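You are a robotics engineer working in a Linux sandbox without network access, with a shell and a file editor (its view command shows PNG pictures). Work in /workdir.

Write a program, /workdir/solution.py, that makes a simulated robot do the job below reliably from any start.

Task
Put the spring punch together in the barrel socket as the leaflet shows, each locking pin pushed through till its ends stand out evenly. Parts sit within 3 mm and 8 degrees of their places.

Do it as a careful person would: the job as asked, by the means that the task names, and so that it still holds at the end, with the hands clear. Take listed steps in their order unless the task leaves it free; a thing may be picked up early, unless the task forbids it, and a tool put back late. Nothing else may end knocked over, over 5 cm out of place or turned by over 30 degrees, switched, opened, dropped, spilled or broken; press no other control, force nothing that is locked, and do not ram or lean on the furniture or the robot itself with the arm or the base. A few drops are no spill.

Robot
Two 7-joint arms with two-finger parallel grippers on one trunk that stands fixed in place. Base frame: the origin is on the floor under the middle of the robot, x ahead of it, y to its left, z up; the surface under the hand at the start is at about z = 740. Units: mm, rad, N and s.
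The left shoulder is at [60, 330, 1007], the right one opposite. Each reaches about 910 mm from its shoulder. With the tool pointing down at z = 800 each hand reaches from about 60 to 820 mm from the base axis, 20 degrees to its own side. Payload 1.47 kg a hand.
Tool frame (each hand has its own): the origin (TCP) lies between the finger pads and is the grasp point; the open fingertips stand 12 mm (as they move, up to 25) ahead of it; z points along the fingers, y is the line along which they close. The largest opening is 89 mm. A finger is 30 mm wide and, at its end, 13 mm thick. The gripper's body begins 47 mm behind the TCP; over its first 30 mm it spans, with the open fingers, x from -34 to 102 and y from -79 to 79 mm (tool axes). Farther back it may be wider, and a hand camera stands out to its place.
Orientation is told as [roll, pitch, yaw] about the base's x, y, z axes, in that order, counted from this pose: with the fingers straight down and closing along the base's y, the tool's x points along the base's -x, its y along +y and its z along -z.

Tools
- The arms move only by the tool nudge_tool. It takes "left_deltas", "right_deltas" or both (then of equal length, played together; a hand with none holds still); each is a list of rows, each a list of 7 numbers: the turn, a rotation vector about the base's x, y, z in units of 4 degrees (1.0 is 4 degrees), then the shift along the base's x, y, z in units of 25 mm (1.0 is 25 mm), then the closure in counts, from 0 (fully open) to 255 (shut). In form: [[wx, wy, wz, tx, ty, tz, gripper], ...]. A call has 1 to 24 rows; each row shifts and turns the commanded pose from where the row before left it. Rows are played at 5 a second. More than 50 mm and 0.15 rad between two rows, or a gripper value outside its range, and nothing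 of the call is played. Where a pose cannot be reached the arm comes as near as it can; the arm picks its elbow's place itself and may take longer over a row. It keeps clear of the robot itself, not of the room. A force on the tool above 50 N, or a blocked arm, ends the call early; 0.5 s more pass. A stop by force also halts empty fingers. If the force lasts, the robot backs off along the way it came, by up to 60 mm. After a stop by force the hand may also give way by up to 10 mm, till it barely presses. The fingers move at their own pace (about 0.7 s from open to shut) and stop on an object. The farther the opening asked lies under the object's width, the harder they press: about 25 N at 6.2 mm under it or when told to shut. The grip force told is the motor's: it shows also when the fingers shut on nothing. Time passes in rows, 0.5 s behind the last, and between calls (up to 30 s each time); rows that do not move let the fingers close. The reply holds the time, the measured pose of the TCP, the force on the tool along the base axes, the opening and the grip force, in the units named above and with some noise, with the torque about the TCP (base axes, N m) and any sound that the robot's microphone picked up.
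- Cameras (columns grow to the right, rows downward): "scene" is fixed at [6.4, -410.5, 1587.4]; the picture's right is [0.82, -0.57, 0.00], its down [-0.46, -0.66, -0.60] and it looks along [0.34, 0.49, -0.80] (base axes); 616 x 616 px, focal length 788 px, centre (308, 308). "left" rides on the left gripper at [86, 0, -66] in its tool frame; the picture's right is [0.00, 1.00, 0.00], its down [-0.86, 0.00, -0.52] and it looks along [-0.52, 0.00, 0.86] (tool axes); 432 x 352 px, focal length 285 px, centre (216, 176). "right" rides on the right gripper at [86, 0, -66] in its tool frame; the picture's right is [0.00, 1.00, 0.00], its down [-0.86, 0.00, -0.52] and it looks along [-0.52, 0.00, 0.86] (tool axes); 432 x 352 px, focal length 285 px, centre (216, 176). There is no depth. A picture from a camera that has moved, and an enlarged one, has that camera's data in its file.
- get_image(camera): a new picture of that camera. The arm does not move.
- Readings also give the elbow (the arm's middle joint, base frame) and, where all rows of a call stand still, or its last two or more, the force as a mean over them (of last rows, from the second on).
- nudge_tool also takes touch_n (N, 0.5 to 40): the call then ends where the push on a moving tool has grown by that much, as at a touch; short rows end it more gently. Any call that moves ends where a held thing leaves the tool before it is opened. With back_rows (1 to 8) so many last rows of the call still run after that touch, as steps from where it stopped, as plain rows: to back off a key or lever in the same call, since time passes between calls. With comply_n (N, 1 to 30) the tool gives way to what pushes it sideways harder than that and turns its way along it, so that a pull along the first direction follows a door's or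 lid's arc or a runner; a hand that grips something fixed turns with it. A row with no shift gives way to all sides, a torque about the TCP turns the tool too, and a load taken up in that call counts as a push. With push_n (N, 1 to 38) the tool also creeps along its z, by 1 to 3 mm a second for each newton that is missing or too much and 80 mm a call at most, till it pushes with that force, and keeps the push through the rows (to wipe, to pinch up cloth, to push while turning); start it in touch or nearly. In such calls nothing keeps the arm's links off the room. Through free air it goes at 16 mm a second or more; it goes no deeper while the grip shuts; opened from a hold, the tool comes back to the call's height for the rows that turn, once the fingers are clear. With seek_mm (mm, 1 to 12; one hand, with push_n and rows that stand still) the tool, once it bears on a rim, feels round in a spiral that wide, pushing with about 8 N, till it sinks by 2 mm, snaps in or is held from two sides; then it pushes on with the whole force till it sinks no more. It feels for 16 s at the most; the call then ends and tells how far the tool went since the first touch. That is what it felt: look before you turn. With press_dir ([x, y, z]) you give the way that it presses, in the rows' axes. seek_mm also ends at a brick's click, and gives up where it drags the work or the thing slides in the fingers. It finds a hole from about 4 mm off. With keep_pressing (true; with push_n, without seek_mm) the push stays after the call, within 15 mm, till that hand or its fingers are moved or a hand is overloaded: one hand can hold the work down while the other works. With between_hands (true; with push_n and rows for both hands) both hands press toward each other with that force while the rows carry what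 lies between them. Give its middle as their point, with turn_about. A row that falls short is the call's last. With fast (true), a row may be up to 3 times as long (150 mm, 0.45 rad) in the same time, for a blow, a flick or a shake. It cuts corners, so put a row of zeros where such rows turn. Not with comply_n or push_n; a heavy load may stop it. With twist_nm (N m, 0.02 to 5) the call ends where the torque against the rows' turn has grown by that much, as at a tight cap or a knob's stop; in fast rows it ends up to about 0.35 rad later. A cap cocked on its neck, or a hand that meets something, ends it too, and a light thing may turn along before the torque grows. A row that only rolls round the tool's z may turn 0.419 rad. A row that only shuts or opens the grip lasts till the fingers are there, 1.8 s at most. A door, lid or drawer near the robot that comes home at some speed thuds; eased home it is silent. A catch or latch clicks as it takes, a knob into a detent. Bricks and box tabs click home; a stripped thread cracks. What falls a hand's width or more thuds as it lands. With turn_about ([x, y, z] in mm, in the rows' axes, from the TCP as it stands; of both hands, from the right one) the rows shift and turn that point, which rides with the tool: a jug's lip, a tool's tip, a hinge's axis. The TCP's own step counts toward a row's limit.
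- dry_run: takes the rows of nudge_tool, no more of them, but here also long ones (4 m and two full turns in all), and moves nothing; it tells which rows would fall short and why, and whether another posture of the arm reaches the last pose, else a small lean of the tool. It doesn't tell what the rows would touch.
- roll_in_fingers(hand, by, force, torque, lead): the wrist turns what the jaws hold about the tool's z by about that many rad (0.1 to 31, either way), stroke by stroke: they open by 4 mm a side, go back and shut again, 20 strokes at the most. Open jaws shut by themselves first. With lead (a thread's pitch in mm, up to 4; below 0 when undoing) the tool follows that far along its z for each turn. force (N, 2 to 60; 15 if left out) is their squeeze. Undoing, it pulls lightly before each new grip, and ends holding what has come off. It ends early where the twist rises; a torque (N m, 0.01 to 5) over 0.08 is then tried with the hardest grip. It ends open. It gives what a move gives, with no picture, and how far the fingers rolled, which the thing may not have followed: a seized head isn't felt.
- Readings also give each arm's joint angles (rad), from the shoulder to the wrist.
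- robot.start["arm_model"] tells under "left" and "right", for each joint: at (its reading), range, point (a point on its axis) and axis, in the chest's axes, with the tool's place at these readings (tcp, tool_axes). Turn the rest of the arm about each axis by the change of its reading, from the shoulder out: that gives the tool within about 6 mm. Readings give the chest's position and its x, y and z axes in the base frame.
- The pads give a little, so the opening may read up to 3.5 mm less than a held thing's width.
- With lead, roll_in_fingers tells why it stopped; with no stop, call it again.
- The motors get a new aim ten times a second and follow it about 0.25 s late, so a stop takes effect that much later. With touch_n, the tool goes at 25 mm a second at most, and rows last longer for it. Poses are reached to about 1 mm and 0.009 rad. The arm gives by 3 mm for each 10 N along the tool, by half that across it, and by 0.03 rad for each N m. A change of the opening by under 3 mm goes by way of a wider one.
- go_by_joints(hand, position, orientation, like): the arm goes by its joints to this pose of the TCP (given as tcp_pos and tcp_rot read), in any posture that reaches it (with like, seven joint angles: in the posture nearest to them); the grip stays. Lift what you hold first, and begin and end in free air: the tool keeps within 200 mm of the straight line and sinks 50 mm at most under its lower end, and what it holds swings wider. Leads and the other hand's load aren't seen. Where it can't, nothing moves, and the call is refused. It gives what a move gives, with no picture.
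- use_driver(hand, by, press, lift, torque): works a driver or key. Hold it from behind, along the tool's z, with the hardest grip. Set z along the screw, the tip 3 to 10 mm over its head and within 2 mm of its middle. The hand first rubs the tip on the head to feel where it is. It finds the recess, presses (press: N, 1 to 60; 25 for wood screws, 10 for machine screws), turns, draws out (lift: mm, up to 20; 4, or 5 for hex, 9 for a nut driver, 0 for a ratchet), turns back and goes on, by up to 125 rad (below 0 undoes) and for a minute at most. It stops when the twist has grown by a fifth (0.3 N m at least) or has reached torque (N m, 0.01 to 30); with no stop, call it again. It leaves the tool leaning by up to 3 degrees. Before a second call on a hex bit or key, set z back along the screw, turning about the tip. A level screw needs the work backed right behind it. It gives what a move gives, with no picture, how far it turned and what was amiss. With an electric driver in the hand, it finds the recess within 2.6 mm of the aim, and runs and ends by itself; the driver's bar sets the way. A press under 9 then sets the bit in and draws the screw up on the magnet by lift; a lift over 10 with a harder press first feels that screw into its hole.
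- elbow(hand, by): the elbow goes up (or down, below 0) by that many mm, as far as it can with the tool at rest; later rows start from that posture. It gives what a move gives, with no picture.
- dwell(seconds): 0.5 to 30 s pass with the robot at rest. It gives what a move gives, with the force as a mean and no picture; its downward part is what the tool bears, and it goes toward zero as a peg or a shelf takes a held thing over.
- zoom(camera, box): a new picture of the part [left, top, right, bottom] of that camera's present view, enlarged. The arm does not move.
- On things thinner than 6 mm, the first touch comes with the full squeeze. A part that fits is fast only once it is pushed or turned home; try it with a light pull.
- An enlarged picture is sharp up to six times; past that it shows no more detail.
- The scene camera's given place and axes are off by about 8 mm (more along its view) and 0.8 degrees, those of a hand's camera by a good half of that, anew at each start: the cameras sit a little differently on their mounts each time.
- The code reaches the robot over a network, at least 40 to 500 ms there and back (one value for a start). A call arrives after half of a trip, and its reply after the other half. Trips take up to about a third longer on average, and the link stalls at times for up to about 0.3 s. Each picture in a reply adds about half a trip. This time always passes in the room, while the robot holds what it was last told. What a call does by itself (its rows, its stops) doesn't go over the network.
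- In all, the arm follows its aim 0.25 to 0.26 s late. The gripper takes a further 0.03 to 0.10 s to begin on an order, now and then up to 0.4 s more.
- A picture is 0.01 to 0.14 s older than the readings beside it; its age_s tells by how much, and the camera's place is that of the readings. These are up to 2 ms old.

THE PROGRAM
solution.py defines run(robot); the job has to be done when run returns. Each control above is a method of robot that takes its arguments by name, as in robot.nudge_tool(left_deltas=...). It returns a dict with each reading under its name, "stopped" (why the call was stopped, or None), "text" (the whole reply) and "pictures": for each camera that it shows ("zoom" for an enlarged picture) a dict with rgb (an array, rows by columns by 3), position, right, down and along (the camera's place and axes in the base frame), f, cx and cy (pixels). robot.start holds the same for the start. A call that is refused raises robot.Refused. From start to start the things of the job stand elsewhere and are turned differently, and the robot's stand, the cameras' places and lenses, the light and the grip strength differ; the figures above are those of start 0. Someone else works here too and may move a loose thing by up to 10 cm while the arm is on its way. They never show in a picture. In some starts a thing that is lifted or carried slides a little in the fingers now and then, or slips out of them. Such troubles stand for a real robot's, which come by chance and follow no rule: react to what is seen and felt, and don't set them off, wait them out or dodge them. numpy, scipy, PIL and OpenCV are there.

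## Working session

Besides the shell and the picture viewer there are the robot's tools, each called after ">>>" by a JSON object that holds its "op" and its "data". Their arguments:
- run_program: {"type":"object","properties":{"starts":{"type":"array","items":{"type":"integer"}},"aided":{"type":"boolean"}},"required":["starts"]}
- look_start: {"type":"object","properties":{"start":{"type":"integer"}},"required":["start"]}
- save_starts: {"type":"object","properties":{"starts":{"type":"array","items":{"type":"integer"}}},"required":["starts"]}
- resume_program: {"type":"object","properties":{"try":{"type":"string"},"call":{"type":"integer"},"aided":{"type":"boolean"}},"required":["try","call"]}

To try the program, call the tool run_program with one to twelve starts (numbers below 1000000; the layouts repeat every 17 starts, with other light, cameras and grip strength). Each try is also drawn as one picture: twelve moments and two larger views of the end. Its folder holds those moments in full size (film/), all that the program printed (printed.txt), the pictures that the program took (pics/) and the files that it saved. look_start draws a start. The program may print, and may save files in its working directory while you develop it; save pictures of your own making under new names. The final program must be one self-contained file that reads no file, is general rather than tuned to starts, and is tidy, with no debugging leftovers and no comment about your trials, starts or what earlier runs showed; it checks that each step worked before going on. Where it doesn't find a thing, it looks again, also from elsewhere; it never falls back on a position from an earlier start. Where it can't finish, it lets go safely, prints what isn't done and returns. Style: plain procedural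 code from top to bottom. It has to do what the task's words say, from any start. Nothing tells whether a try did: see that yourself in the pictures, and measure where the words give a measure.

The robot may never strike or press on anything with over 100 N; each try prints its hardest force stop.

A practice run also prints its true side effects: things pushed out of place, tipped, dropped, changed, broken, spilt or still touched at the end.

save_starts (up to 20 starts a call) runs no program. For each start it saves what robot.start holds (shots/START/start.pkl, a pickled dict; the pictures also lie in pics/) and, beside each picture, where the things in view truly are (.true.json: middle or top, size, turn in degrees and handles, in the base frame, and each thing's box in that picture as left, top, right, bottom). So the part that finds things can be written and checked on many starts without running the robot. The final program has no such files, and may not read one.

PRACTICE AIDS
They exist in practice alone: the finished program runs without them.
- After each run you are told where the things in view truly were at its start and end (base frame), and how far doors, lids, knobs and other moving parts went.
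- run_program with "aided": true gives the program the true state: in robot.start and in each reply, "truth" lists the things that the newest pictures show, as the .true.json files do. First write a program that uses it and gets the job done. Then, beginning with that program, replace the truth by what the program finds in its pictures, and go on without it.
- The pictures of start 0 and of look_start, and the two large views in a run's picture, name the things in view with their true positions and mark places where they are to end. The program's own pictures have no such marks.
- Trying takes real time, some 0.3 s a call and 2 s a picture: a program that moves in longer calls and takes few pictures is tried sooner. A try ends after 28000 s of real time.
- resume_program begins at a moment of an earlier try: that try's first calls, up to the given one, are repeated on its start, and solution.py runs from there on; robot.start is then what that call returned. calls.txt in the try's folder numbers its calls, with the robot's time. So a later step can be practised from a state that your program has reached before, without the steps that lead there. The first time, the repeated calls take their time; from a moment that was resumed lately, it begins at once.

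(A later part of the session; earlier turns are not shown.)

```bash
cd /workdir && cat src/c_cam.py src/d_fit.py
```

```text
# ---------------------------------------------------------------- pictures

def camera_pose(view, mount):
    """Place and axes (rows) of a hand camera whose mount is off by this shift and rotation vector."""
    return view.tcp + view.tool @ (CAMERA_PLACE + mount[:3]), CAMERA_AXES @ (view.tool @ turn(mount[3:])).T


def project(view, points):
    local = (points - view.place) @ view.axes.T
    return local[..., :2] / local[..., 2:] * view.focal + view.centre


def take_view(hand, target, width):
    """A picture from a hand camera, enlarged to show about width mm around the target if that is given."""
    rest()
    view = Record(hand=hand, focal=cell.focal[hand], centre=np.array([216.0, 176.0]), opening=grip_width(hand))
    view.tcp, view.tool = pose_now(hand)
    view.place, view.axes = camera_pose(view, cell.mount[hand])
    share = 16 if width is None else width * view.focal / ((target - view.place) @ view.axes[2]) / 27
    if share > 15:
        picture = cell.robot.get_image(camera=hand)["pictures"][hand]
    else:
        size = np.array([27, 22]) * max(3, int(np.ceil(share)))
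        corner = np.clip(project(view, target) - size / 2, 0, [432, 352] - size).astype(int)
        picture = cell.robot.zoom(camera=hand, box=[*corner.tolist(), *(corner + size).tolist()])["pictures"]["zoom"]
    view.rgb, view.focal = picture["rgb"], picture["f"]
    view.centre = np.array([picture["cx"], picture["cy"]])
    return develop(view)


def viewpoint(target, axes, distance):
    """The TCP at which the camera has the target in the middle of its picture."""
    return target - axes @ (CAMERA_AXES[2] * distance + CAMERA_PLACE)


def inland(places):
    """How far inside the edge of the bench these places lie."""
    return ndimage.map_coordinates(cell.inland, (places[:, :2] - cell.corner).T, order=0)


def floor_behind(target, axes):
    """Whether the camera would show the target against the floor, where grey things are hard to see."""
    ray = axes @ CAMERA_AXES[2]
    return inland(target[None] + ray * (cell.bench - target[2]) / ray[2])[0] < 10


def look(hand, target, width, attitudes, distance):
    """A picture of the target with the tool in the handiest of these attitudes, or None."""
    solids = obstacles()
    blinds = [solid for solid in obstacles(cell.fitted) if width and distance_to(solid, target[None])[0] > 5]
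    options = [(extra / 20 + 1.5 * bool(width and floor_behind(target, axes)),
                viewpoint(target, axes, distance + extra), axes) for extra in (0, 35, 80, 140) for axes in attitudes]
    for _, place, axes in sorted(options, key=lambda option: option[0] + strain(hand, *option[1:])):
        room = min(room_at(hand, place, axes, solids), gap(place + FINGER_SWEEP @ axes.T, solids))
        if room > 12 and gap(np.linspace(place + axes @ CAMERA_PLACE, target, 30)[:-4], blinds) > 0:
            try:
                travel(hand, place, axes)
            except NoWay:
                continue
            set_opening(hand, WIDE_OPEN)
            return take_view(hand, target, width)
    return None


def look_round(target, width, stations, distance):
    """Pictures of the target from these stations, each a list of attitudes, by whichever hand gets there."""
    views = []
    for attitudes in stations:
        for hand in sorted(HANDS, key=lambda hand: 300 * is_parked(hand) + np.linalg.norm(target - shoulder(hand))):
            view = look(hand, target, width, attitudes, distance)
            if view is not None:
                views.append(view)
                break
    if not views:
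        raise Setback("neither camera gets a view")
    return views


# ---------------------------------------------------------------- what the pixels are made of

def ramp(values, low, high):
    return np.clip((values - low) / (high - low), 0, 1)


def develop(view):
    """Give a picture its tones: how much lighter, bluer and greener than the bench's wood each pixel is."""
    red, green, blue = np.moveaxis(np.log(view.rgb.astype(np.float32) + 10), 2, 0)
    tones = np.dstack([(red + green + blue) / 3, blue - red, green - (red + blue) / 2])
    lit = cv2.blur(tones, (5, 5))[::4, ::4].reshape(-1, 3)
    lit = lit[lit[:, 0] >= np.percentile(lit[:, 0], 30)]
    wood = np.median(lit[lit[:, 1] <= np.percentile(lit[:, 1], 25)], axis=0)
    for _ in range(3):
        wood = np.median(lit[np.abs(lit[:, 1] - wood[1]) < 0.08], axis=0)
    view.tones, view.hidden = tones - wood, np.zeros(red.shape, np.float32)
    for finger in np.split(finger_points(view.opening), 2):
        hide(view, view.tcp + finger @ view.tool.T)
    return view


def likeness(tones, shade):
    """How much these tones look like steel, brass and so on."""
    light, blue, green = tones[..., 0], tones[..., 1], ramp(tones[..., 2], -0.03, 0.05)
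    grey = ramp(blue, 0.03, 0.38)
    return {"grey": lambda: grey, "wood": lambda: 1 - grey, "green": lambda: grey * green, "ungreen": lambda: 1 - green,
            "steel": lambda: grey * (1 - green) * ramp(light, -0.7, 0.05),
            "black": lambda: grey * (1 - green) * ramp(light, 0.2, -0.3),
            "coil": lambda: np.maximum(ramp(blue, -0.08, 0.25), ramp(light, -0.5, -1.1)) * (1 - green),
            "wire": lambda: blue - 1.2 * light,
            "paper": lambda: grey * (1 + ramp(light, 0.2, 0.6)) / 2 - 0.5,
            "brass": lambda: ramp(blue, -0.15, -0.45), "pine": lambda: ramp(blue, 0.0, -0.12),
            "dim": lambda: -light, "light": lambda: light, "blue": lambda: 2 * blue}[shade]()


def hide(view, points):
    """Leave out of account what lies behind the hull of these points."""
    points = points[(points - view.place) @ view.axes[2] > 15]
    if len(points) > 2:
        cv2.fillConvexPoly(view.hidden, cv2.convexHull(project(view, points).astype(np.int32)), 1.0)


def sample(picture, pixels, outside=0.0):
    pixels = (pixels - 0.5).astype(np.float32)
    return cv2.remap(picture, pixels[..., 0], pixels[..., 1], cv2.INTER_LINEAR,
                     borderMode=cv2.BORDER_CONSTANT, borderValue=outside)


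# ---------------------------------------------------------------- outlines
# An outline is a list of edges: the shade inside, points, and there the ways out of the shape and along it.

def arc_edge(shade, centre, axis, toward, radius, span=np.pi):
    """An arc round the axis that reaches by span to both sides of the way toward."""
    angles = np.linspace(-span, span, int(span * 8) + 1)[:-1, None] + 1 / 8
    across = unit(np.cross(axis, toward))
    out = np.cos(angles) * np.cross(across, axis) + np.sin(angles) * across
    return shade, centre + radius * out, out, np.cross(axis, out)


def line_edge(shade, start, end, out, count=12):
    points = start + (end - start) * ((np.arange(count)[:, None] + 1) / (count + 1))
    return shade, points, np.tile(out, (count, 1)), np.tile(unit(end - start), (count, 1))


def box_outline(shade, foot, axis, size, eye):
    """The silhouette of a level box with this middle of its foot: each side shows its lower or upper edge."""
    edges = []
    for out, depth, width in ((axis, *size[:2]), (np.cross(Z, axis), size[1], size[0])):
        for way in (out, -out):
            middle, half = foot + way * depth / 2, np.cross(Z, way) * width / 2
            middle = middle + size[2] * Z * ((eye - middle) @ way < 0)
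            edges.append(line_edge(shade, middle - half, middle + half, way))
    return edges


def socket_outline(foot, axis, eye):
    return (box_outline("grey", foot, axis, PLATE, eye)
            + box_outline("ungreen", foot + PLATE[2] * Z, axis, BLOCK, eye))


def rest_outline(foot, axis, eye):
    return box_outline("black", foot, axis, REST, eye)


def stand_outline(foot, axis, eye):
    step = box_outline("pine", foot - 28 * axis, axis, STAND_STEP, eye)
    block = box_outline("pine", foot + 60 * axis, axis, STAND_BLOCK, eye)
    return step[1:] + block[:1] + block[2:] + [arc_edge("dim", foot - 58 * axis + STAND[2] * Z, Z, X, 13)]


def leaflet_outline(foot, axis, eye):
    corners = foot - axis * LEAFLET[0] / 2, foot + axis * LEAFLET[0] / 2
    up = LEAFLET[1] * np.cross(Z, axis) + LEAFLET[2] * Z
    return [line_edge("paper", *corners, -up), line_edge("paper", corners[0], corners[0] + up / 2, -axis),
            line_edge("paper", corners[1], corners[1] + up / 2, axis)]


def rod_outline(shade, start, end, radius, eye, polished):
    """The flanks and the two ends of a rod; a polished one that lies shows grey only where it mirrors the room."""
    axis = unit(end - start)
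    facing = unit(np.cross(np.cross(axis, eye - start), axis))
    span = 0.95 if polished else np.pi / 2
    across = np.cross(axis, unit(facing + polished * Z))
    lit = np.cross(across, axis)
    edges = [line_edge(shade, start + radius * way, end + radius * way, side * across)
             for side in (1, -1) for way in [np.cos(span) * lit + side * np.sin(span) * across]]
    for tip, out in ((start, -axis), (end, axis)):
        shown = (eye - tip) @ out > 0
        shade, points, _, along = arc_edge(shade, tip, axis, -lit if shown else lit, radius, min(span, 1.2))
        edges.append((shade, points, np.tile(out, (len(points), 1)), along))
    return edges


def mouth_edge(shade, part, bore, radius, toward, span):
    """An arc of the rim where a part's cross hole, running this way, meets a face of this radius."""
    shade, rim, out, along = arc_edge(shade, top_of(part) - HOLE_DEPTH[part.kind] * part.axis, bore, toward, 3.5, span)
    sideways = (rim - part.middle) @ np.cross(part.axis, bore)
    return shade, rim + np.sqrt(radius ** 2 - sideways[:, None] ** 2) * bore, out, along


def hole_outlines(part, angle, eye):
    """A cross hole at this bearing: its near mouth and, inside a barrel, where the bench shows through the far wall."""
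    radius, ray = SIZE[part.kind][0], top_of(part) - eye
    bore = heading(angle) * np.sign(heading(angle) @ ray)
    near = [mouth_edge("blue", part, -bore, radius, part.axis, np.pi)]
    far = [mouth_edge("wood", part, bore, BARREL_INSIDE, -ray, 0.9), mouth_edge("wood", part, bore, radius, ray, 0.9)]
    return [near, far] if part.kind == "barrel" else [near]


def groove_outline(barrel, eye):
    """The two sides of the fine groove that runs round the barrel near its drilled end."""
    shade, points, _, along = arc_edge("light", top_of(barrel) - GROOVE_DEPTH * barrel.axis, barrel.axis,
                                       eye - barrel.middle, SIZE["barrel"][0], 0.8)
    return [(shade, points, np.tile(side * barrel.axis, (len(points), 1)), along) for side in (1, -1)]


def shade_of(kind, upright):
    """What a part looks like; the bench shows through a spring that lies, and only its wire is dark."""
    return "wire" if SHADE[kind] == "coil" and not upright else SHADE[kind]


def part_outline(part, eye, upright=None):
    """What shows of a part; the flanks of a polished one that stands mirror the wood, and don't."""
    upright = stands(part) if upright is None else upright
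    (radius, length), shade, top = SIZE[part.kind], shade_of(part.kind, upright), top_of(part)
    if part.kind in DRILLED and upright:
        return [arc_edge(shade, top - CHAMFER[part.kind] * part.axis, part.axis, X, radius)]
    if part.kind == "plunger":
        neck = top - (length - POINT_LENGTH) * part.axis
        return (rod_outline(shade, top, neck, radius, eye, True)[:3]
                + rod_outline(shade, neck, neck - (POINT_LENGTH - 8) * part.axis, 3, eye, True)[:2])
    in_stand = part.kind == "return spring" and upright
    sunk = in_stand * max(0, cell.bench + STAND[2] - CHAMFER[part.kind] - (top[2] - length))
    return rod_outline(shade, top - CHAMFER[part.kind] * part.axis,
                       top - (length - sunk - CHAMFER[part.kind]) * part.axis, radius, eye, shade == "steel")


# ---------------------------------------------------------------- fitting outlines to pictures

OFFSETS = np.linspace(-1.5, 1.5, 49)


def trace(outline, view):
    """The outline in the picture: its pixels, the ways out there, and the pixels that a mm takes."""
    points, out, along = (np.vstack([edge[column] for edge in outline]) for column in (1, 2, 3))
    pixels = project(view, points)
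    normals = unit(project(view, points + 0.1 * along) - pixels)[:, ::-1] * [1, -1]
    normals *= np.sign(np.sum((project(view, points + 0.1 * out) - pixels) * normals, axis=1, keepdims=True))
    return pixels, normals, view.focal / np.maximum((points - view.place) @ view.axes[2], 10)


def edge_strengths(outline, view, reach):
    """How much the shade falls at each of the OFFSETS times reach across the outline, and what is in sight."""
    pixels, normals, scale = trace(outline, view)
    places = pixels[:, None] + normals[:, None] * (scale[:, None] * OFFSETS * reach)[..., None]
    cuts = np.cumsum([len(edge[1]) for edge in outline])[:-1]
    tones = np.split(sample(view.tones, places), cuts)
    shades = np.vstack([likeness(piece, edge[0]) for edge, piece in zip(outline, tones)])
    if outline[0][0] in ("coil", "wire"):
        shades = np.minimum(np.maximum.accumulate(shades, 1), np.maximum.accumulate(shades[:, ::-1], 1)[:, ::-1])
    blur = max(2.0, 12.8 / (scale.mean() * reach))
    falls = -ndimage.gaussian_filter1d(shades, blur, axis=1, order=1, mode="nearest") * blur * 2.5
    clear = ndimage.minimum_filter1d(sample(view.hidden, places, 1.0) < 0.01, 2 * int(blur) + 3, axis=1)
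    return np.maximum(falls, 0) * clear, clear, pixels, normals / scale[:, None]


def support(outline_for, views, slack=1.5):
    """How well the two best pictures bear out the weaker half of an outline, from 0 to about 1."""
    scores = []
    for view in views:
        falls, clear = edge_strengths(outline_for(view), view, 3 * slack)[:2]
        strengths = np.sort(np.where(clear[:, 24], falls[:, 19:30].max(axis=1), 0.08))
        scores.append(strengths[:len(strengths) // 2].mean() * (clear[:, 24].mean() > 0.25))
    return np.sqrt(max(scores) * sorted(scores)[-2:][0])


def fit(model, views, guess, spread, reaches):
    """The values, within about their spread of the guess, at which the model's outline lies on the edges.

    model(values, view) gives the outline; reaches tell how far from it, in mm, each round looks."""
    spread = np.asarray(spread, float)
    moves = np.diag(spread)[spread > 0]
    known = np.zeros(len(moves))
    for reach in reaches:
        values = guess + known @ moves
        edges, slopes = [], []
        for view in views:
            falls, _, pixels, across = edge_strengths(model(values, view), view, reach)
            edges.append(falls)
            slopes.append(np.column_stack([np.sum((project(view, np.vstack([edge[1] for edge in model(
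                values + 1e-3 * move, view)])) - pixels) * across, axis=1) * 1e3 / reach for move in moves]))
        edges, slopes = np.vstack(edges), np.vstack(slopes)
        step = np.zeros(len(moves))
        if reach > 2.5:
            trials = np.random.default_rng(0).normal(size=(1500, len(moves)))
            trials *= np.minimum(1, 0.6 / (np.abs(slopes).max(axis=0) + 1e-9)) * np.linspace(0, 1, 1500)[:, None]
            index = np.clip(np.round(trials @ slopes.T * 16 + 24), 0, 48).astype(int)
            votes = edges[np.arange(len(edges)), index].sum(axis=1)
            step = trials[np.argmax(votes * (1 - 0.01 * np.sum((known + trials) ** 2, axis=1)))]
        for window in (0.3, 0.2, 0.2, 0.15):
            near = edges ** 2 * np.exp(-0.5 * ((OFFSETS - (slopes @ step)[:, None]) / window) ** 2)
            strength = near.sum(axis=1) + 1e-9
            weight = np.sqrt(np.minimum(strength, 2)) * 3
            step = np.linalg.solve(slopes.T @ (slopes * weight[:, None]) + np.eye(len(moves)),
                                   slopes.T @ (weight * (near @ OFFSETS) / strength) - known)
        known = known + step
    return guess + known @ moves


def refit(part, views, shift, twist, reaches):
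    """The part, shifted and turned by about so much along and round the base's axes to suit the pictures."""
    def posed(values):
        rotation, pivot = turn(values[3:]), top_of(part) if is_tall(part) else part.middle
        return moved(part, rotation, pivot + values[:3] - rotation @ pivot)
    return posed(fit(lambda values, view: part_outline(posed(values), view.place, stands(part)), views,
                     np.zeros(6), [*shift, *twist], reaches))


def mean_strength(outline, view, slack):
    return edge_strengths(outline, view, 3 * slack)[0][:, 19:30].max(axis=1).mean()


def seen(part, views, slack=1.5):
    """How well the pictures show the part in this pose."""
    return support(lambda view: part_outline(part, view.place), views, slack)


def find_bore(part, views):
    """The direction of an upright part's cross hole, or None where the pictures do not show it."""
    tops = [refit(part, [view], (1.5, 1.5, 0), (0, 0, 0), (4, 2, 1.2)) for view in views]
    angles = np.radians(np.arange(0, 180, 3))
    facing = np.array([[abs(unit((view.place - part.middle) * [1, 1, 0]) @ heading(angle)) for angle in angles]
                       for view in views])
    strengths = [[max(support(lambda view: outline, [view], 0.8) for outline in hole_outlines(top, angle, view.place))
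                  for angle in angles] for top, view in zip(tops, views)]
    weights = np.maximum(facing - 0.55, 0)
    scores = (weights * strengths).sum(axis=0) / (weights.sum(axis=0) + 0.02)
    if scores.max() < max(0.1, 2 * np.roll(scores, -scores.argmax())[7:-6].max()):
        return None
    best = facing[:, scores.argmax()].argmax()

    def model(values, view):
        shifted = moved(tops[best], np.eye(3), [*values[:2], 0])
        return sum(hole_outlines(shifted, values[2], view.place), part_outline(shifted, view.place))
    return heading(fit(model, [views[best]], np.array([0, 0, angles[scores.argmax()]]), (1, 1, 0.1), (2, 1.2))[2])
```

```bash
cd /workdir && cat src/d_stock.py
```

```text
# ---------------------------------------------------------------- taking stock of the bench

# The plan of the bench has a pixel to the mm; its corner lies so from the middle of the overview.
PLAN_CORNER, PLAN_SIZE = np.array([-200.0, -450.0]), (640, 960)


def plan(views, shade, level, width=None):
    """How much of a shade, in patches up to this width, the pictures show at each mm of a level plane."""
    total = np.zeros((*PLAN_SIZE, 2), np.float32)
    for view in views:
        lens = np.array([[view.focal, 0, view.centre[0] - 0.5], [0, view.focal, view.centre[1] - 0.5], [0, 0, 1]])
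        onto = lens @ view.axes @ np.column_stack([Y, X, [*cell.corner, cell.bench + level] - view.place])
        picture, shown = likeness(view.tones, shade), 1 - view.hidden
        if width:
            size = int(1.2 * width * view.focal / (view.place[2] - cell.bench - level)) + 4
            picture = cv2.morphologyEx(picture, cv2.MORPH_TOPHAT, np.ones((size, size)))
        total += cv2.warpPerspective(np.dstack([picture * shown, shown]), onto, PLAN_SIZE[::-1],
                                     flags=cv2.INTER_LINEAR | cv2.WARP_INVERSE_MAP)
    return total[..., 0] / (total[..., 1] + 0.3)


def stencil(length, width, bearing):
    """Weights that compare a rectangle, or a disc where the length is 0, with a band round it."""
    band = min(3 + width / 4, 12)
    half = int(np.hypot(length, width) / 2 + band) + 1
    x, y = np.mgrid[-half:half + 1, -half:half + 1]
    along, across = x * np.cos(bearing) + y * np.sin(bearing), y * np.cos(bearing) - x * np.sin(bearing)
    beyond = np.maximum(abs(along) - length / 2, abs(across) - width / 2) if length else np.hypot(x, y) - width / 2
    inside, outside = beyond < 0, (beyond > 1) & (beyond < band)
    return (inside / inside.sum() - outside / outside.sum()).astype(np.float32)


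def likely_places(views, shade, level, length, width, count):
    """The places at this level, with their bearings, that look most like such a shape."""
    picture = plan(views, shade, level, None if shade == "paper" else width) * (cell.inland > 0)
    best, bearings = np.zeros((2, *PLAN_SIZE), np.float32)
    for bearing in np.linspace(0, np.pi, int(np.clip(4 * length / width, 18, 45)) if length else 1, endpoint=False):
        score = cv2.filter2D(picture, -1, stencil(length, width, bearing), borderType=cv2.BORDER_CONSTANT)
        bearings[score > best] = bearing
        best = np.maximum(best, score)
    peaks = np.argwhere((best == ndimage.maximum_filter(best, int(width) + 8)) & (best > 0.06))
    peaks = peaks[np.argsort(-best[tuple(peaks.T)])[:count]]
    return [(np.array([*(cell.corner + peak), cell.bench + level]), float(bearings[tuple(peak)])) for peak in peaks]


def find_fixture(views, outline, shade, level, length, width):
    """The middle of a fixture's foot and its long axis, or None."""
    def model(values, view):
        return outline(values[:3], heading(values[3]), view.place)
    fits = [fit(model, views, np.array([*place[:2], cell.bench, bearing + flip]), (length / 20, length / 20, 0, 0.06),
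                (length / 12, 8, 4))
            for place, bearing in likely_places(views, shade, level, length, width, 3) for flip in (0, np.pi)]
    scores = [support(lambda view: model(values, view), views, 4) for values in fits]
    if max(scores, default=0) > 0.1:
        values = fits[np.argmax(scores)]
        return values[:3], heading(values[3])
    return None


def block_on(foot, axis, size):
    return box(foot + size[2] / 2 * Z, np.column_stack([axis, np.cross(Z, axis), Z]), size)


def hide_solids(views, solids):
    for solid in solids:
        rim = np.array([heading(angle) for angle in np.arange(8) * np.pi / 4])
        rim = rim if solid.round else np.sign(rim[1::2].round(3))
        corners = solid.middle + (np.vstack([rim + Z, rim - Z]) * (solid.half + 2)) @ solid.axes.T
        for view in views:
            hide(view, corners)


def find_bench(views):
    """Note for each mm of the plan how far it lies inside the edge of the bench's wooden top."""
    labels = ndimage.label(ndimage.binary_opening(plan(views, "wood", 0) > 0.6, iterations=5))[0]
    top = np.argwhere(labels == np.bincount(labels.ravel())[1:].argmax() + 1)
    top = cv2.fillConvexPoly(np.zeros(PLAN_SIZE, np.uint8), cv2.convexHull(top[:, ::-1].astype(np.int32)), 1)
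    cell.inland = ndimage.distance_transform_edt(top)


def note_socket(foot, line):
    cell.socket, cell.line = foot, line
    axis = heading(line)
    bolts = [rod(foot + side * 43 * axis, foot + side * 43 * axis + 14 * Z, 7) for side in (1, -1)]
    cell.fixtures["socket"] = [block_on(foot, axis, PLATE), block_on(foot + PLATE[2] * Z, axis, BLOCK), *bolts]
    cell.fixtures["unseen"] = [block_on(foot + side * 720 * Y, X, (1200, 400, 270)) for side in (1, -1)]


def find_fixtures(views):
    """Note where the leaflet, the pin rest and the plunger's stand are."""
    found = find_fixture(views, leaflet_outline, "paper", 5, LEAFLET[0], 30)
    if found:
        foot, axis = found
        up = LEAFLET[1] * np.cross(Z, axis) + LEAFLET[2] * Z
        axes = np.column_stack([axis, np.cross(unit(up), axis), unit(up)])
        size = (LEAFLET[0] + 10, 84, np.linalg.norm(up) + 10)
        cell.fixtures["leaflet"] = [box(foot + up / 2 + 40 * axes[:, 1], axes, size)]
        hide_solids(views, cell.fixtures["leaflet"])
    found = find_fixture(views, rest_outline, "black", REST[2], *REST[:2])
    if found:
        cell.fixtures["rest"] = [block_on(*found, REST), block_on(*found, (72, 18, 24))]
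        hide_solids(views, cell.fixtures["rest"][1:])
    found = find_fixture(views, stand_outline, "pine", STAND[2], *STAND[:2])
    if found:
        foot, axis = found
        cell.fixtures["stand"] = [block_on(foot, axis, STAND), block_on(foot + 60 * axis, axis, STAND_BLOCK)]


def likely_poses(views, kind, ground):
    """Poses in which a part of this kind may stand or lie on something so high."""
    radius, length = SIZE[kind]
    if kind != "pin":
        foot = ground + IN_STAND.get(kind, 0)
        level = length if kind in (*DRILLED, "collar") else 0.7 * length
        shade = "grey" if kind in DRILLED else SHADE[kind]
        for place, _ in likely_places(views, shade, foot + level, 0, 2 * radius, 8):
            yield new_part(kind, place + (length / 2 - level) * Z)
    point = POINT_LENGTH * (kind == "plunger")
    for place, bearing in likely_places(views, shade_of(kind, False), ground + radius, length - point, 1.7 * radius, 8):
        for axis in [heading(bearing), -heading(bearing)][:2 if point else 1]:
            yield new_part(kind, place - point / 2 * axis, axis)


def ground_under(place):
    """The height of the bench, or of the fixture that stands there."""
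    solids = [solid for name in ("socket", "rest", "stand") for solid in cell.fixtures.get(name, [])]
    return max([cell.bench] + [solid.middle[2] + solid.half[2] for solid in solids
                               if distance_to(solid, np.array([[*place[:2], solid.middle[2]]]))[0] < 0])


def grounded(part, slack):
    """The part set square on its ground or into the stand, unless it is more than so many mm over that."""
    radius, length = SIZE[part.kind]
    axis, rise = (Z, length / 2) if stands(part) else (unit(part.axis * [1, 1, 0]), radius)
    ground = ground_under(part.middle)
    if stands(part) and part.kind in IN_STAND and part.middle[2] - rise < ground - 6:
        ground = cell.bench + IN_STAND[part.kind]
    if -7 < part.middle[2] - ground - rise < slack and np.linalg.norm(axis - part.axis) < 0.06 + 0.03 * slack:
        return new_part(part.kind, np.array([*part.middle[:2], ground + rise]), axis)
    return part


def is_doubtful(part):
    """Whether a part would float or lie inside the socket or the rest there, or a close look has missed it there."""
    points = part_points(part)
    return (points[:, 2].min() > ground_under(part.middle) + 9
            or gap(points, cell.fixtures["socket"] + cell.fixtures.get("rest", [])) < -2.5
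            or any(np.linalg.norm(other.middle - part.middle) < 12 for other in cell.missed if other.kind == part.kind))


def find_part(views, kind):
    """The part of this kind that the pictures show best, or None."""
    best, most = None, 0.08
    for ground in GROUNDS:
        for part in sorted(likely_poses(views, kind, ground), key=lambda part: -seen(part, views, 4))[:4]:
            tilt = 0.0 if is_tall(part) else 0.1 if stands(part) else 0.25
            part = refit(part, views, (3, 3, 3), (tilt, tilt, 0.1), (6, 4, 2.5))
            score = np.sort([seen(part, [view]) for view in views])[-4:].mean()
            score *= 0.3 if is_doubtful(grounded(part, 6)) else 1
            if score > most:
                best, most = grounded(part, 6), score
        if most > 0.28:
            break
    return best


def take_stock(views):
    """Note the fixtures and the parts that are not yet in the punch. True if all of these were found."""
    for view in views:
        view.place, view.axes = camera_pose(view, cell.mount[view.hand])
        develop(view)
    find_bench(views)
    find_fixtures(views)
    hide_solids(views, cell.fixtures["socket"][1:2] + [solid for part in cell.fitted for solid in part_solids(part)])
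    wanted = [kind for kind, _ in STEPS[len(cell.fitted):]]
    cell.loose = []
    for kind in sorted(wanted, key=("barrel", "plunger", "collar", "outer spring", "pin", "return spring").index):
        if kind == "return spring":
            # From above, the socket's bolts look just like it.
            hide_solids(views, cell.fixtures["socket"][2:])
        part = find_part(views, kind)
        if part is not None:
            cell.loose.append(part)
            if kind != "collar":
                hide_solids(views, part_solids(part))
    return len(cell.loose) == len(wanted)


def overview(middle):
    """Pictures straight down on the bench round this place; each overview is taken from somewhere else."""
    cell.corner = middle[:2] + PLAN_CORNER
    middle = middle + 35 * heading(2.4 * cell.overviews) * (cell.overviews > 0)
    cell.overviews += 1
    views = []
    for hand, rows in (("left", (330, 190, 50)), ("right", (-270, -130, 10))):
        attitudes = [tool_axes(SIDE[hand] * yaw, CAMERA_LEAN) for yaw in (1.57, 0.8, 2.4)]
        for x, y in [(120, y) for y in rows] + [(-70, y) for y in rows[::-1]]:
            views.append(look(hand, middle + [x, y, 0], None, attitudes, 420))
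    return [view for view in views if view is not None]


def survey():
    """Take stock anew, with a second overview if a part is missing from the first."""
    views = overview(cell.socket)
    if not take_stock(views):
        take_stock(views + overview(cell.socket))


def calibrate(views, give, reaches):
    """Find from pictures of the socket how the cameras sit on the hands and, within give mm, where it is."""
    def model(values, view):
        view.place, view.axes = camera_pose(view, values[3:].reshape(2, 6)[HANDS.index(view.hand)])
        return socket_outline(np.array([*values[:2], cell.bench]), heading(values[2]), view.place)
    used = [any(view.hand == hand for view in views) for hand in HANDS]
    spread = np.concatenate([give * np.array([1, 1, 0.01]), *np.outer(used, [4, 4, 4, 0.01, 0.01, 0.01])])
    values = fit(model, views, np.concatenate([cell.socket[:2], [cell.line], *cell.mount.values()]), spread, reaches)
    cell.mount = dict(zip(HANDS, values[3:].reshape(2, 6)))
    note_socket(np.array([*values[:2], cell.bench]), values[2])
    return support(lambda view: model(values, view), views)


def find_socket():
    """Look the bench over till the socket is found; gives an overview that has it in the middle."""
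    middle = np.array([330.0, -60.0, cell.bench])
    for shift in (200 * X, 250 * Y - 200 * X, -500 * Y, 200 * X, 500 * Y, None):
        views = overview(middle)
        find_bench(views)
        found = find_fixture(views, socket_outline, "green", PLATE[2], *PLATE[:2])
        if found and np.linalg.norm(found[0] - middle) < 120:
            note_socket(found[0], azimuth(found[1]) % np.pi)
            return views
        if found or shift is not None:
            middle = found[0] if found else middle + shift
    raise Setback("the socket is not to be seen")


def get_bearings():
    """Find the socket, calibrate the cameras on it, first from afar and then close by, and take stock."""
    cell.mount = {hand: np.zeros(6) for hand in HANDS}
    far = find_socket()
    for hand in HANDS:
        calibrate([view for view in far if view.hand == hand], 0, (12, 8, 5))
    take_stock(far)
    cell.mount = {hand: np.zeros(6) for hand in HANDS}
    near = []
    for hand in HANDS[::-1]:
        views = [look(hand, cell.socket + 15 * Z, 170, [tool_axes(SIDE[hand] * yaw, pitch, roll)], distance)
                 for yaw, pitch, roll, distance in (
                     (0, 0, 0, 200), (0.8, -0.2, 0, 200), (1.57, 0, 0, 260), (1.57, 0.3, 0.8, 200), (1.57, 0.3, 0, 170),
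                     (1.57, 0.3, -0.8, 200), (3.14, 0.5, 0, 170), (3.14, 0, 0, 200), (4.71, 0, 0, 200))]
        views = [view for view in views if view is not None]
        if len(views) < 4 or calibrate(views, 4, (12, 8, 5, 3)) < 0.15:
            raise Setback("the %s camera does not show the socket well" % hand)
        near += views
    calibrate(near, 2, (2.5, 1.5))
    if not take_stock(far):
        take_stock(far + overview(cell.socket))


# ---------------------------------------------------------------- looking closely

def aim_at(part):
    """What to look at to see a part, and how wide the picture has to be."""
    if is_tall(part):
        return top_of(part) - 12 * Z, 80
    return part.middle, max(100, SIZE[part.kind][1] + 45)


def close_views(part):
    """Pictures of a part from three sides, other ones at each attempt."""
    pitch, yaw = -0.2 * is_tall(part), cell.line + wrap(0.4 * cell.attempt, 1.05)
    stations = [[tool_axes(yaw + offset + flip, pitch) for flip in (0, np.pi)] for offset in (-1.05, 0, 1.05)]
    return look_round(*aim_at(part), stations, 165)


def examine(part):
    """Correct a loose part's pose by close pictures, unless that has been done."""
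    if part.examined:
        return
    views = close_views(part)
    tilt = 0.0 if is_tall(part) else 0.1
    found = refit(part, views, (3, 3, 3), (tilt, tilt, 0.1), (8, 4, 2, 1.2))
    if part.kind != "pin" and (part.kind in DRILLED or not stands(found) or grounded(found, 3) is found):
        leaning = refit(found, views, (5, 5, 8), (0.27, 0.27, 0.1), (12, 8, 4, 2, 1.2))
        if seen(leaning, views) > seen(found, views) + 0.1 * is_tall(found):
            found = leaning
    found = refit(grounded(found, 3), views, (1, 1, 0), (0, 0, 0.03), (2, 1.2))
    if seen(found, views) < 0.12:
        cell.missed.append(part)
        raise Setback("the %s is not where it seemed to be" % part.kind)
    if is_tall(found) and found.axis[2] > 0.995:
        found.bore = find_bore(found, views)
        if found.bore is None and part.kind == "barrel":
            raise Setback("the barrel's cross hole is not to be seen")
    elif part.kind == "barrel" and not stands(found):
        found = max((found, new_part("barrel", found.middle, -found.axis)),
                    key=lambda way: sum(mean_strength(groove_outline(way, view.place), view, 2) for view in views))
    part.middle, part.axis, part.bore, part.examined = found.middle, found.axis, found.bore, True


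def last_look(hand, part):
    """Correct a loose part's place by a picture from over the grip, unless a tall part hides it from there."""
    view = take_view(hand, *aim_at(part))
    blinds = [solid for other in cell.loose + cell.fitted if other is not part and is_tall(other)
              for solid in part_solids(other)]
    if gap(np.linspace(view.place, part.middle, 30), blinds) < 4:
        return
    found = refit(part, [view], (2, 2, 0), (0, 0, 0.05 * (not stands(part))), (6, 4, 2, 1.2))
    if mean_strength(part_outline(found, view.place), view, 1) < 0.15:
        raise Setback("the %s is no longer where it was" % part.kind)
    part.middle, part.axis = found.middle, found.axis
```

```bash
cd /workdir && cat src/e_act.py
```

```text
# ---------------------------------------------------------------- taking hold

# How far from its top a part is gripped where it stands, and where it lies; how much of a pin is gripped.
GRIP_DEPTH = {"barrel": 36, "return spring": 14, "plunger": 36, "outer spring": 30, "collar": 7}
LYING_GRIP = {"barrel": 36, "return spring": 7, "plunger": 48, "outer spring": 13, "collar": 4}
PIN_BITE = 8.0
YAWS = np.arange(24) * np.pi / 12


def in_tool(part, place, axes):
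    return moved(part, axes.T, -place @ axes)


def in_room(hand):
    """Where the part in this hand is now."""
    place, axes = pose_now(hand)
    return moved(cell.held[hand], axes, place)


def height_of(part):
    return part_points(part)[:, 2].max()


def ways_up(part):
    """The part as it is and, where both its ends are alike, turned end for end."""
    return [part] if part.kind in DRILLED else [part, new_part(part.kind, part.middle, -part.axis)]


def corner_grip(point, height, yaw, pitch):
    """A pitched grip that holds a point so high over the ground with the lowest corner of the pads."""
    axes = tool_axes(yaw, pitch)
    corner = point - (height - 0.6) * Z + height * (1 / np.tan(pitch) - np.tan(pitch)) / 2 * heading(yaw)
    return corner - axes @ [-16, 0, 25], axes


def standing_grips(part, to_fit):
    """Grips on the top of a part that stands; only to move it, the tips or the edges of the pads will do."""
    full, top, lean = GRIP_DEPTH[part.kind], top_of(part), turn(swing(Z, part.axis))
    holds = [(full, 0, 0.0)] + [(min(full, 14), 0, 2.0), (min(full, 16), 10, 4.0)] * (not to_fit)
    for (depth, edge, cost), pitch, yaw in product(holds, (0.0, 0.3, 0.55, 0.85), YAWS):
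        axes = tool_axes(yaw, pitch)
        place = top - depth * Z - axes @ [edge, 0, 25]
        if part.kind == "collar" and pitch:
            place = corner_grip(top - 4 * Z, 4, yaw, pitch)[0]
        place, axes = top + lean @ (place - top), lean @ axes
        askew = 0 if part.bore is None else part.bore @ axes[:, 1]
        yield place, axes, cost + 4 * pitch + 15 * abs(axes[2, 1]) + 12 * askew ** 2


def lying_grips(part, to_fit):
    """Grips on the end of a part that lies; only to move it, it may be taken anywhere along its length."""
    (radius, length), bearing = SIZE[part.kind], azimuth(part.axis)
    if part.kind == "pin":
        axes = turn(swing(heading(bearing), part.axis)) @ tool_axes(bearing + np.pi)
        yield part.middle - axes @ [16 + length / 2 - PIN_BITE, 0, 25.4 - radius], axes, 0.0
    else:
        point = top_of(part) - LYING_GRIP[part.kind] * part.axis
        for pitch in (0.8, 0.95, 0.6):
            yield *corner_grip(point, radius - 0.7, bearing, pitch), 5 * abs(pitch - 0.8)
    if to_fit:
        return
    body = part_solids(part)[0]
    for share, yaw in product((0, 0.5, -0.5, 1, -1), (bearing, bearing + np.pi)):
        point = body.middle + share * (body.half[2] + 5) * part.axis
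        for depth, cost in ((radius - 0.6, 0.5), (min(radius - 0.6, 4), 3.0)):
            yield point + (25 - depth) * Z, tool_axes(yaw), cost + 3 * share ** 2
        point = body.middle + share * (body.half[2] + radius - 11) * part.axis
        for pitch in (0.45, 0.8, 1.0):
            yield *corner_grip(point, radius, yaw, pitch), 1 + 2 * pitch + 3 * share ** 2


def grips(part, to_fit):
    """Ways to take a part that have not failed before: the part as it is meant, TCP, tool axes and a cost."""
    for way in ways_up(part):
        if way.axis[2] > -0.7:
            upright = way.axis[2] > 0.7 and part.kind != "pin"
            for place, axes, cost in (standing_grips if upright else lying_grips)(way, to_fit):
                if not any(np.linalg.norm(place + 25 * axes[:, 2] - tip) < 7 and abs(axes[:, 1] @ line) > 0.93
                           for tip, line in cell.failed_grips):
                    yield way, place, axes, cost


def opening_for(part):
    return 2 * SIZE[part.kind][0] + (9 if part.kind == "pin" else 14)


def grip_room(hand, part, place, axes, openings=None):
    """The least clearance of a grip, open and shut, where the fingers may come close to what the part rests on."""
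    openings = openings or (opening_for(part), 2 * SIZE[part.kind][0])
    fingers = place + np.vstack([finger_points(opening) for opening in openings]) @ axes.T
    fingers = fingers[fingers[:, 2] > part_points(part)[:, 2].min() + 3]
    return min(room_at(hand, place, axes, obstacles()) - 3, gap(fingers + 3 * Z, obstacles([part])))


def effort(hand, place, axes):
    """The strain of a pose; after repeated setbacks, each attempt favours another hand and yaw."""
    change = np.cos(yaw_and_tilt(axes)[0] + 2.4 * cell.attempt) + SIDE[hand] * (-1) ** cell.attempt
    return strain(hand, place, axes) + 0.5 * change * (cell.attempt > 1)


def choose_grip(parts, hands, goals):
    """The best part, hand and grip with which one of the goals, if any are given, can be reached; or None."""
    options = [(cost + effort(hand, place, axes), part, way, hand, place, axes)
               for part in parts for way, place, axes, cost in grips(part, goals is not None) for hand in hands]
    best, least = None, np.inf
    for cost, part, way, hand, place, axes in sorted(options, key=lambda option: option[0]):
        if cost >= least:
            break
        room = grip_room(hand, part, place, axes)
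        cost += max(0, 9 - room) ** 2 / 6
        if room < 0.5 or cost >= least or room_at(hand, place + 70 * Z, axes, obstacles()) < 3:
            continue
        if goals is None or choose_goal(hand, goals(in_tool(way, place, axes)), [part]) is not None:
            best, least = Record(part=part, way=way, hand=hand, place=place, axes=axes), cost
    return best


def choose_goal(hand, goals, without=(), routed=False):
    """The least awkward goal (TCP, tool axes, way in, cost) that is in reach and clear, or None."""
    solids, others = obstacles(without), obstacles([*without, *cell.fitted])
    best, least = None, np.inf
    for cost, place, axes, way in sorted(((cost + effort(hand, place, axes), place, axes, way)
                                          for place, axes, way, cost in goals), key=lambda option: option[0]):
        if cost >= least:
            break
        room = min(room_at(hand, place, axes, solids), room_at(hand, place - way, axes, solids),
                   gap(place + finger_points(36) @ axes.T + 2 * Z, others))
        cost += max(0, 12 - room) ** 2 / 12
        if room > 3 and cost < least and not (routed and find_route(hand, place - way, axes, 8) is None):
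            best, least = (place, axes, way), cost
    return best


def go_before(hand, goals):
    """Take the hand to where the way into the best of these goals begins; gives that goal."""
    goal = choose_goal(hand, goals, routed=cell.held[hand] is not None)
    if goal is None:
        raise NoWay("the %s hand cannot get to its goal" % hand)
    place, axes, way = goal
    travel(hand, place - way, axes)
    settle(hand, place - way, axes, tolerance=1.5)
    cell.retreat[hand] = place - way
    return place, axes


def lies_on_another(part):
    return any(gap(part_points(other), part_solids(part)) < -1 for other in cell.loose
               if other.middle[2] < part.middle[2])


def take(kind, goals):
    """Pick up a part of this kind so that it can be brought to one of its goals; gives the hand.

    A barrel that lies or leans is first stood up, for its cross hole to be seen."""
    for _ in range(5):
        parts = [part for part in cell.loose if part.kind == kind]
        if not parts:
            raise Setback("the %s is not to be seen" % kind)
        for part in parts:
            examine(part)
        upset = kind == "barrel" and parts[0].bore is None
        wanted = (lambda held: rest_poses(held, Z)) if upset else goals
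        grip = choose_grip([part for part in parts if not lies_on_another(part)], HANDS, wanted)
        if grip is None:
            move_aside(parts, wanted)
            continue
        pick_up(grip, wanted)
        if not upset:
            return grip.hand
        put_down(grip.hand, Z, goals)
    raise Setback("no way to take the " + kind)


def move_aside(parts, goals):
    """Move one of these parts to where a grip that suits the goals is possible, or else what hems it in."""
    grip = choose_grip(parts, HANDS, None)
    if grip is None:
        grip, goals = choose_grip(hindrances(parts), HANDS, None), None
    if grip is None:
        shove(parts[0])
        return
    examine(grip.part)
    pick_up(grip, None)
    put_down(grip.hand, in_room(grip.hand).axis, goals)


def free_run(part, direction):
    """How far a part can be pushed this way over the bench, but no farther than to where it has room."""
    for run in range(0, 120, 10):
        ahead = moved(part, np.eye(3), (run + 10) * direction + 3 * Z)
        room = gap(part_points(ahead), obstacles([part]))
        if room < -3 or inland(ahead.middle[None])[0] < 50:
            return run
        if room > 20:
            break
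    return max(run + 10, 30)


def shoves(part):
    """Ways to push a lying part lengthwise with the shut fingertips: hand, first TCP, tool axes, way and cost."""
    (radius, length), bearing = SIZE[part.kind], azimuth(part.axis)
    for direction in np.outer((1, -1), heading(bearing)):
        run = free_run(part, direction)
        behind = part.middle - (length / 2 + 18) * direction
        for hand, side, edge, pitch in product(HANDS, (1, -1), (0, 13, -13), (0.0, 0.3)):
            yaw = bearing + side * np.pi / 2
            axes = tool_axes(yaw, pitch)
            place = behind + edge * heading(yaw) + (16 * np.sin(pitch) - max(radius - 4, 1.5)) * Z - 25 * axes[:, 2]
            if run > 15 and not stands(part):
                yield hand, place, axes, (run + 12) * direction, effort(hand, place, axes) + abs(edge) / 8 + 4 * pitch


def shove(part):
    """Push a part that lies too tight for the fingers out of its corner."""
    for hand, place, axes, way, _ in sorted(shoves(part), key=lambda option: option[-1]):
        if all(grip_room(hand, part, place + share * way, axes, [0]) > 0.5 for share in np.linspace(0, 1, 7)):
            break
    else:
        raise Setback("no way to take the " + part.kind)
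    make_fist(hand)
    travel(hand, place + 70 * Z, axes, afresh=True)
    settle(hand, place + 70 * Z, axes, tolerance=1.2)
    cell.retreat[hand] = place + 70 * Z
    if creep(hand, place, axes, -70 * Z, 18, 4):
        place = pose_now(hand)[0] + Z
    creep(hand, place + way, axes, way, 20, 3, force=8)
    part.middle, part.examined = part.middle + pose_now(hand)[0] - place - 12 * unit(way), False
    slide(hand, cell.aim[hand][0] - 5 * unit(way), pace=5)
    slide(hand, cell.aim[hand][0] + 70 * Z, pace=10)


def hindrances(parts):
    """The loose parts without which one of these could be taken."""
    everything, found = cell.loose, []
    for other in everything:
        if other.kind not in ("plunger", "return spring", parts[0].kind):
            cell.loose = [part for part in everything if part is not other]
            found += [other] * (choose_grip(parts, HANDS, None) is not None)
    cell.loose = everything
    return found


def hemmed_in(part):
    """Whether the punch, once it stands in the socket, will keep the hands from this part."""
    cell.fitted = [new_part(kind, on_axis(level)) for kind, level in STEPS if kind != "pin"]
    grip = choose_grip([part], HANDS, goals_for(part.kind, SEATED[part.kind]))
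    cramped = grip is None or grip_room(grip.hand, part, grip.place, grip.axes) < 3
    cell.fitted = []
    return cramped


def make_room():
    """Move away the small parts that lie too close to the socket."""
    if cell.attempt:
        survey()
    for _ in range(5):
        parts = [part for part in cell.loose if part.kind in ("pin", "collar", "outer spring")
                 and np.linalg.norm(part.middle - cell.socket) < 110 and hemmed_in(part)]
        if not parts:
            return
        examine(parts[0])
        move_aside(parts[:1], goals_for(parts[0].kind, SEATED[parts[0].kind]))


def free_spots():
    """Places on the bench with room all round, the handiest first."""
    spots = cell.socket + [(x, y, 0) for x in np.arange(-100, 201, 30) for y in np.arange(-300, 301, 30)]
    spots = spots[inland(spots) >= 60]
    room = np.min([distance_to(solid, spots + level * Z) for solid in obstacles() for level in (5, 60, 140)], axis=0)
    room = np.minimum(room, np.linalg.norm(spots - cell.socket, axis=1) - 60)
    cost = np.linalg.norm(spots - [max(cell.socket[0], 420), 0, cell.bench], axis=1) - 6 * np.minimum(room, 80)
    return spots[np.argsort(cost)][:15]


def rest_poses(held, axis, spots=None):
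    """Goals that set the held part down, upright or lying as this direction of its axis says."""
    upright = abs(axis[2]) > 0.7
    level = turn(swing(DOWN @ held.axis, Z if upright else heading(azimuth(DOWN @ held.axis)))) @ DOWN
    height = SIZE[held.kind][1] / 2 if upright else SIZE[held.kind][0]
    return [(spot + height * Z - turn(yaw * Z) @ level @ held.middle, turn(yaw * Z) @ level, -30 * Z, 0.0)
            for spot in (free_spots()[:4] if spots is None else spots) for yaw in YAWS[::3]]


def put_down(hand, axis, goals):
    """Set the held part down on a free spot, from which it can be taken to one of the goals, if any are given."""
    held = cell.held[hand]
    for spot in free_spots():
        for option in sorted(rest_poses(held, axis, [spot]), key=lambda option: strain(hand, *option[:2])):
            part = moved(held, option[1], option[0])
            if choose_goal(hand, [option], routed=True) is None:
                continue
            if goals is None or choose_grip([part], HANDS, goals) is not None:
                set_down(hand, *go_before(hand, [option]))
                return
    raise Setback("no free spot for the " + held.kind)


def set_down(hand, place, axes):
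    """Lower the hand to about this pose till the part is borne, and let go of it."""
    if not creep(hand, place + 8 * Z, axes, (place[2] + 8 - pose_now(hand)[0][2]) * Z, 25, 4):
        creep(hand, place - 6 * Z, axes, -14 * Z, 14, 1.5)
    part = in_room(hand)
    cell.loose.append(grounded(part, 6))
    let_go(hand, max(height_of(part) + 50 - pose_now(hand)[0][2], 25) * Z)


def put_back(hand):
    """Set the held part down where it was taken or, if there is no way there, under the hand."""
    place, axes = cell.origin[hand]
    try:
        travel(hand, place + 65 * Z, axes, margin=4)
    except NoWay:
        place, axes = pose_now(hand)
        place = place - (part_points(in_room(hand))[:, 2].min() - cell.bench) * Z
    set_down(hand, place, axes)


def pick_up(grip, goals):
    """Look at the part once more from over the grip, take hold of it and lift it clear."""
    hand, part, kind = grip.hand, grip.part, grip.part.kind
    above = height_of(part) - grip.place[2] + 40
    set_opening(hand, max(opening_for(part), 40))
    travel(hand, grip.place + (above + 25) * Z, grip.axes, afresh=True)
    for _ in range(3):
        if np.linalg.norm(turn_vector(grip.axes @ cell.aim[hand][1].T)) > 0.2:
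            travel(hand, grip.place + above * Z, grip.axes, margin=5)
        settle(hand, grip.place + above * Z, grip.axes, tolerance=3)
        last_look(hand, part)
        grip = choose_grip([part], [hand], goals)
        if grip is None:
            raise Setback("no way to take the " + kind)
        if np.linalg.norm(turn_vector(grip.axes @ cell.aim[hand][1].T)) < 0.2:
            break
    set_opening(hand, opening_for(part))
    settle(hand, grip.place + above * Z, grip.axes, tolerance=1.2)
    cell.retreat[hand] = grip.place + above * Z
    cell.failed_grips.append((grip.place + 25 * grip.axes[:, 2], grip.axes[:, 1]))
    flat = kind == "collar" or not stands(part)
    if not creep(hand, grip.place + 4 * Z, grip.axes, -(above - 4) * Z, 18, 6):
        creep(hand, grip.place - flat * 1.5 * Z, grip.axes, -4 * Z, 6, 1.5)
    if pose_now(hand)[0][2] > grip.place[2] + 2.5:
        raise Setback("the fingers came down on something at the " + kind)
    set_opening(hand, 0)
    if not has_grip(hand, kind):
        raise Setback("the fingers missed the " + kind)
    cell.failed_grips.pop()
    cell.origin[hand] = pose_now(hand)
    held = cell.held[hand] = in_tool(grip.way, *cell.origin[hand])
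    held.middle[1] = held.axis[1] = 0
    held.sag = seeming_sag(hand) if is_tall(part) else None
    cell.loose = [other for other in cell.loose if other is not part]
    lift = max(cell.bench + 62 - part_points(part)[:, 2].min(), 20) if stands(part) and kind in IN_STAND else 20
    slide(hand, cell.aim[hand][0] + lift * Z, pace=8)
    cell.retreat[hand] = None
    check_hold(hand)


def seeming_sag(hand):
    """How much lower than it should be the camera shows the top of the upright part in the hand.

    Higher edges count for more, since the hole and the groove under the top look much like it."""
    part = in_room(hand)
    view = take_view(hand, *aim_at(part))
    return max(np.arange(-6, 34.0), key=lambda sag: (1 - sag / 70) * mean_strength(
        part_outline(moved(part, np.eye(3), -sag * Z), view.place), view, 0.6))


def check_hold(hand):
    """Allow for it if an upright barrel or plunger has slid down between the fingers."""
    held = cell.held[hand]
    if held.sag is not None:
        slid = seeming_sag(hand) - held.sag
        if slid > 2:
            held.middle = held.middle - slid * held.axis


def let_go(hand, away):
    """Open the fingers a little and draw the hand back."""
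    held, cell.held[hand] = cell.held[hand], None
    set_opening(hand, opening_for(held) - 2)
    slide(hand, cell.aim[hand][0] + away, pace=10)
```

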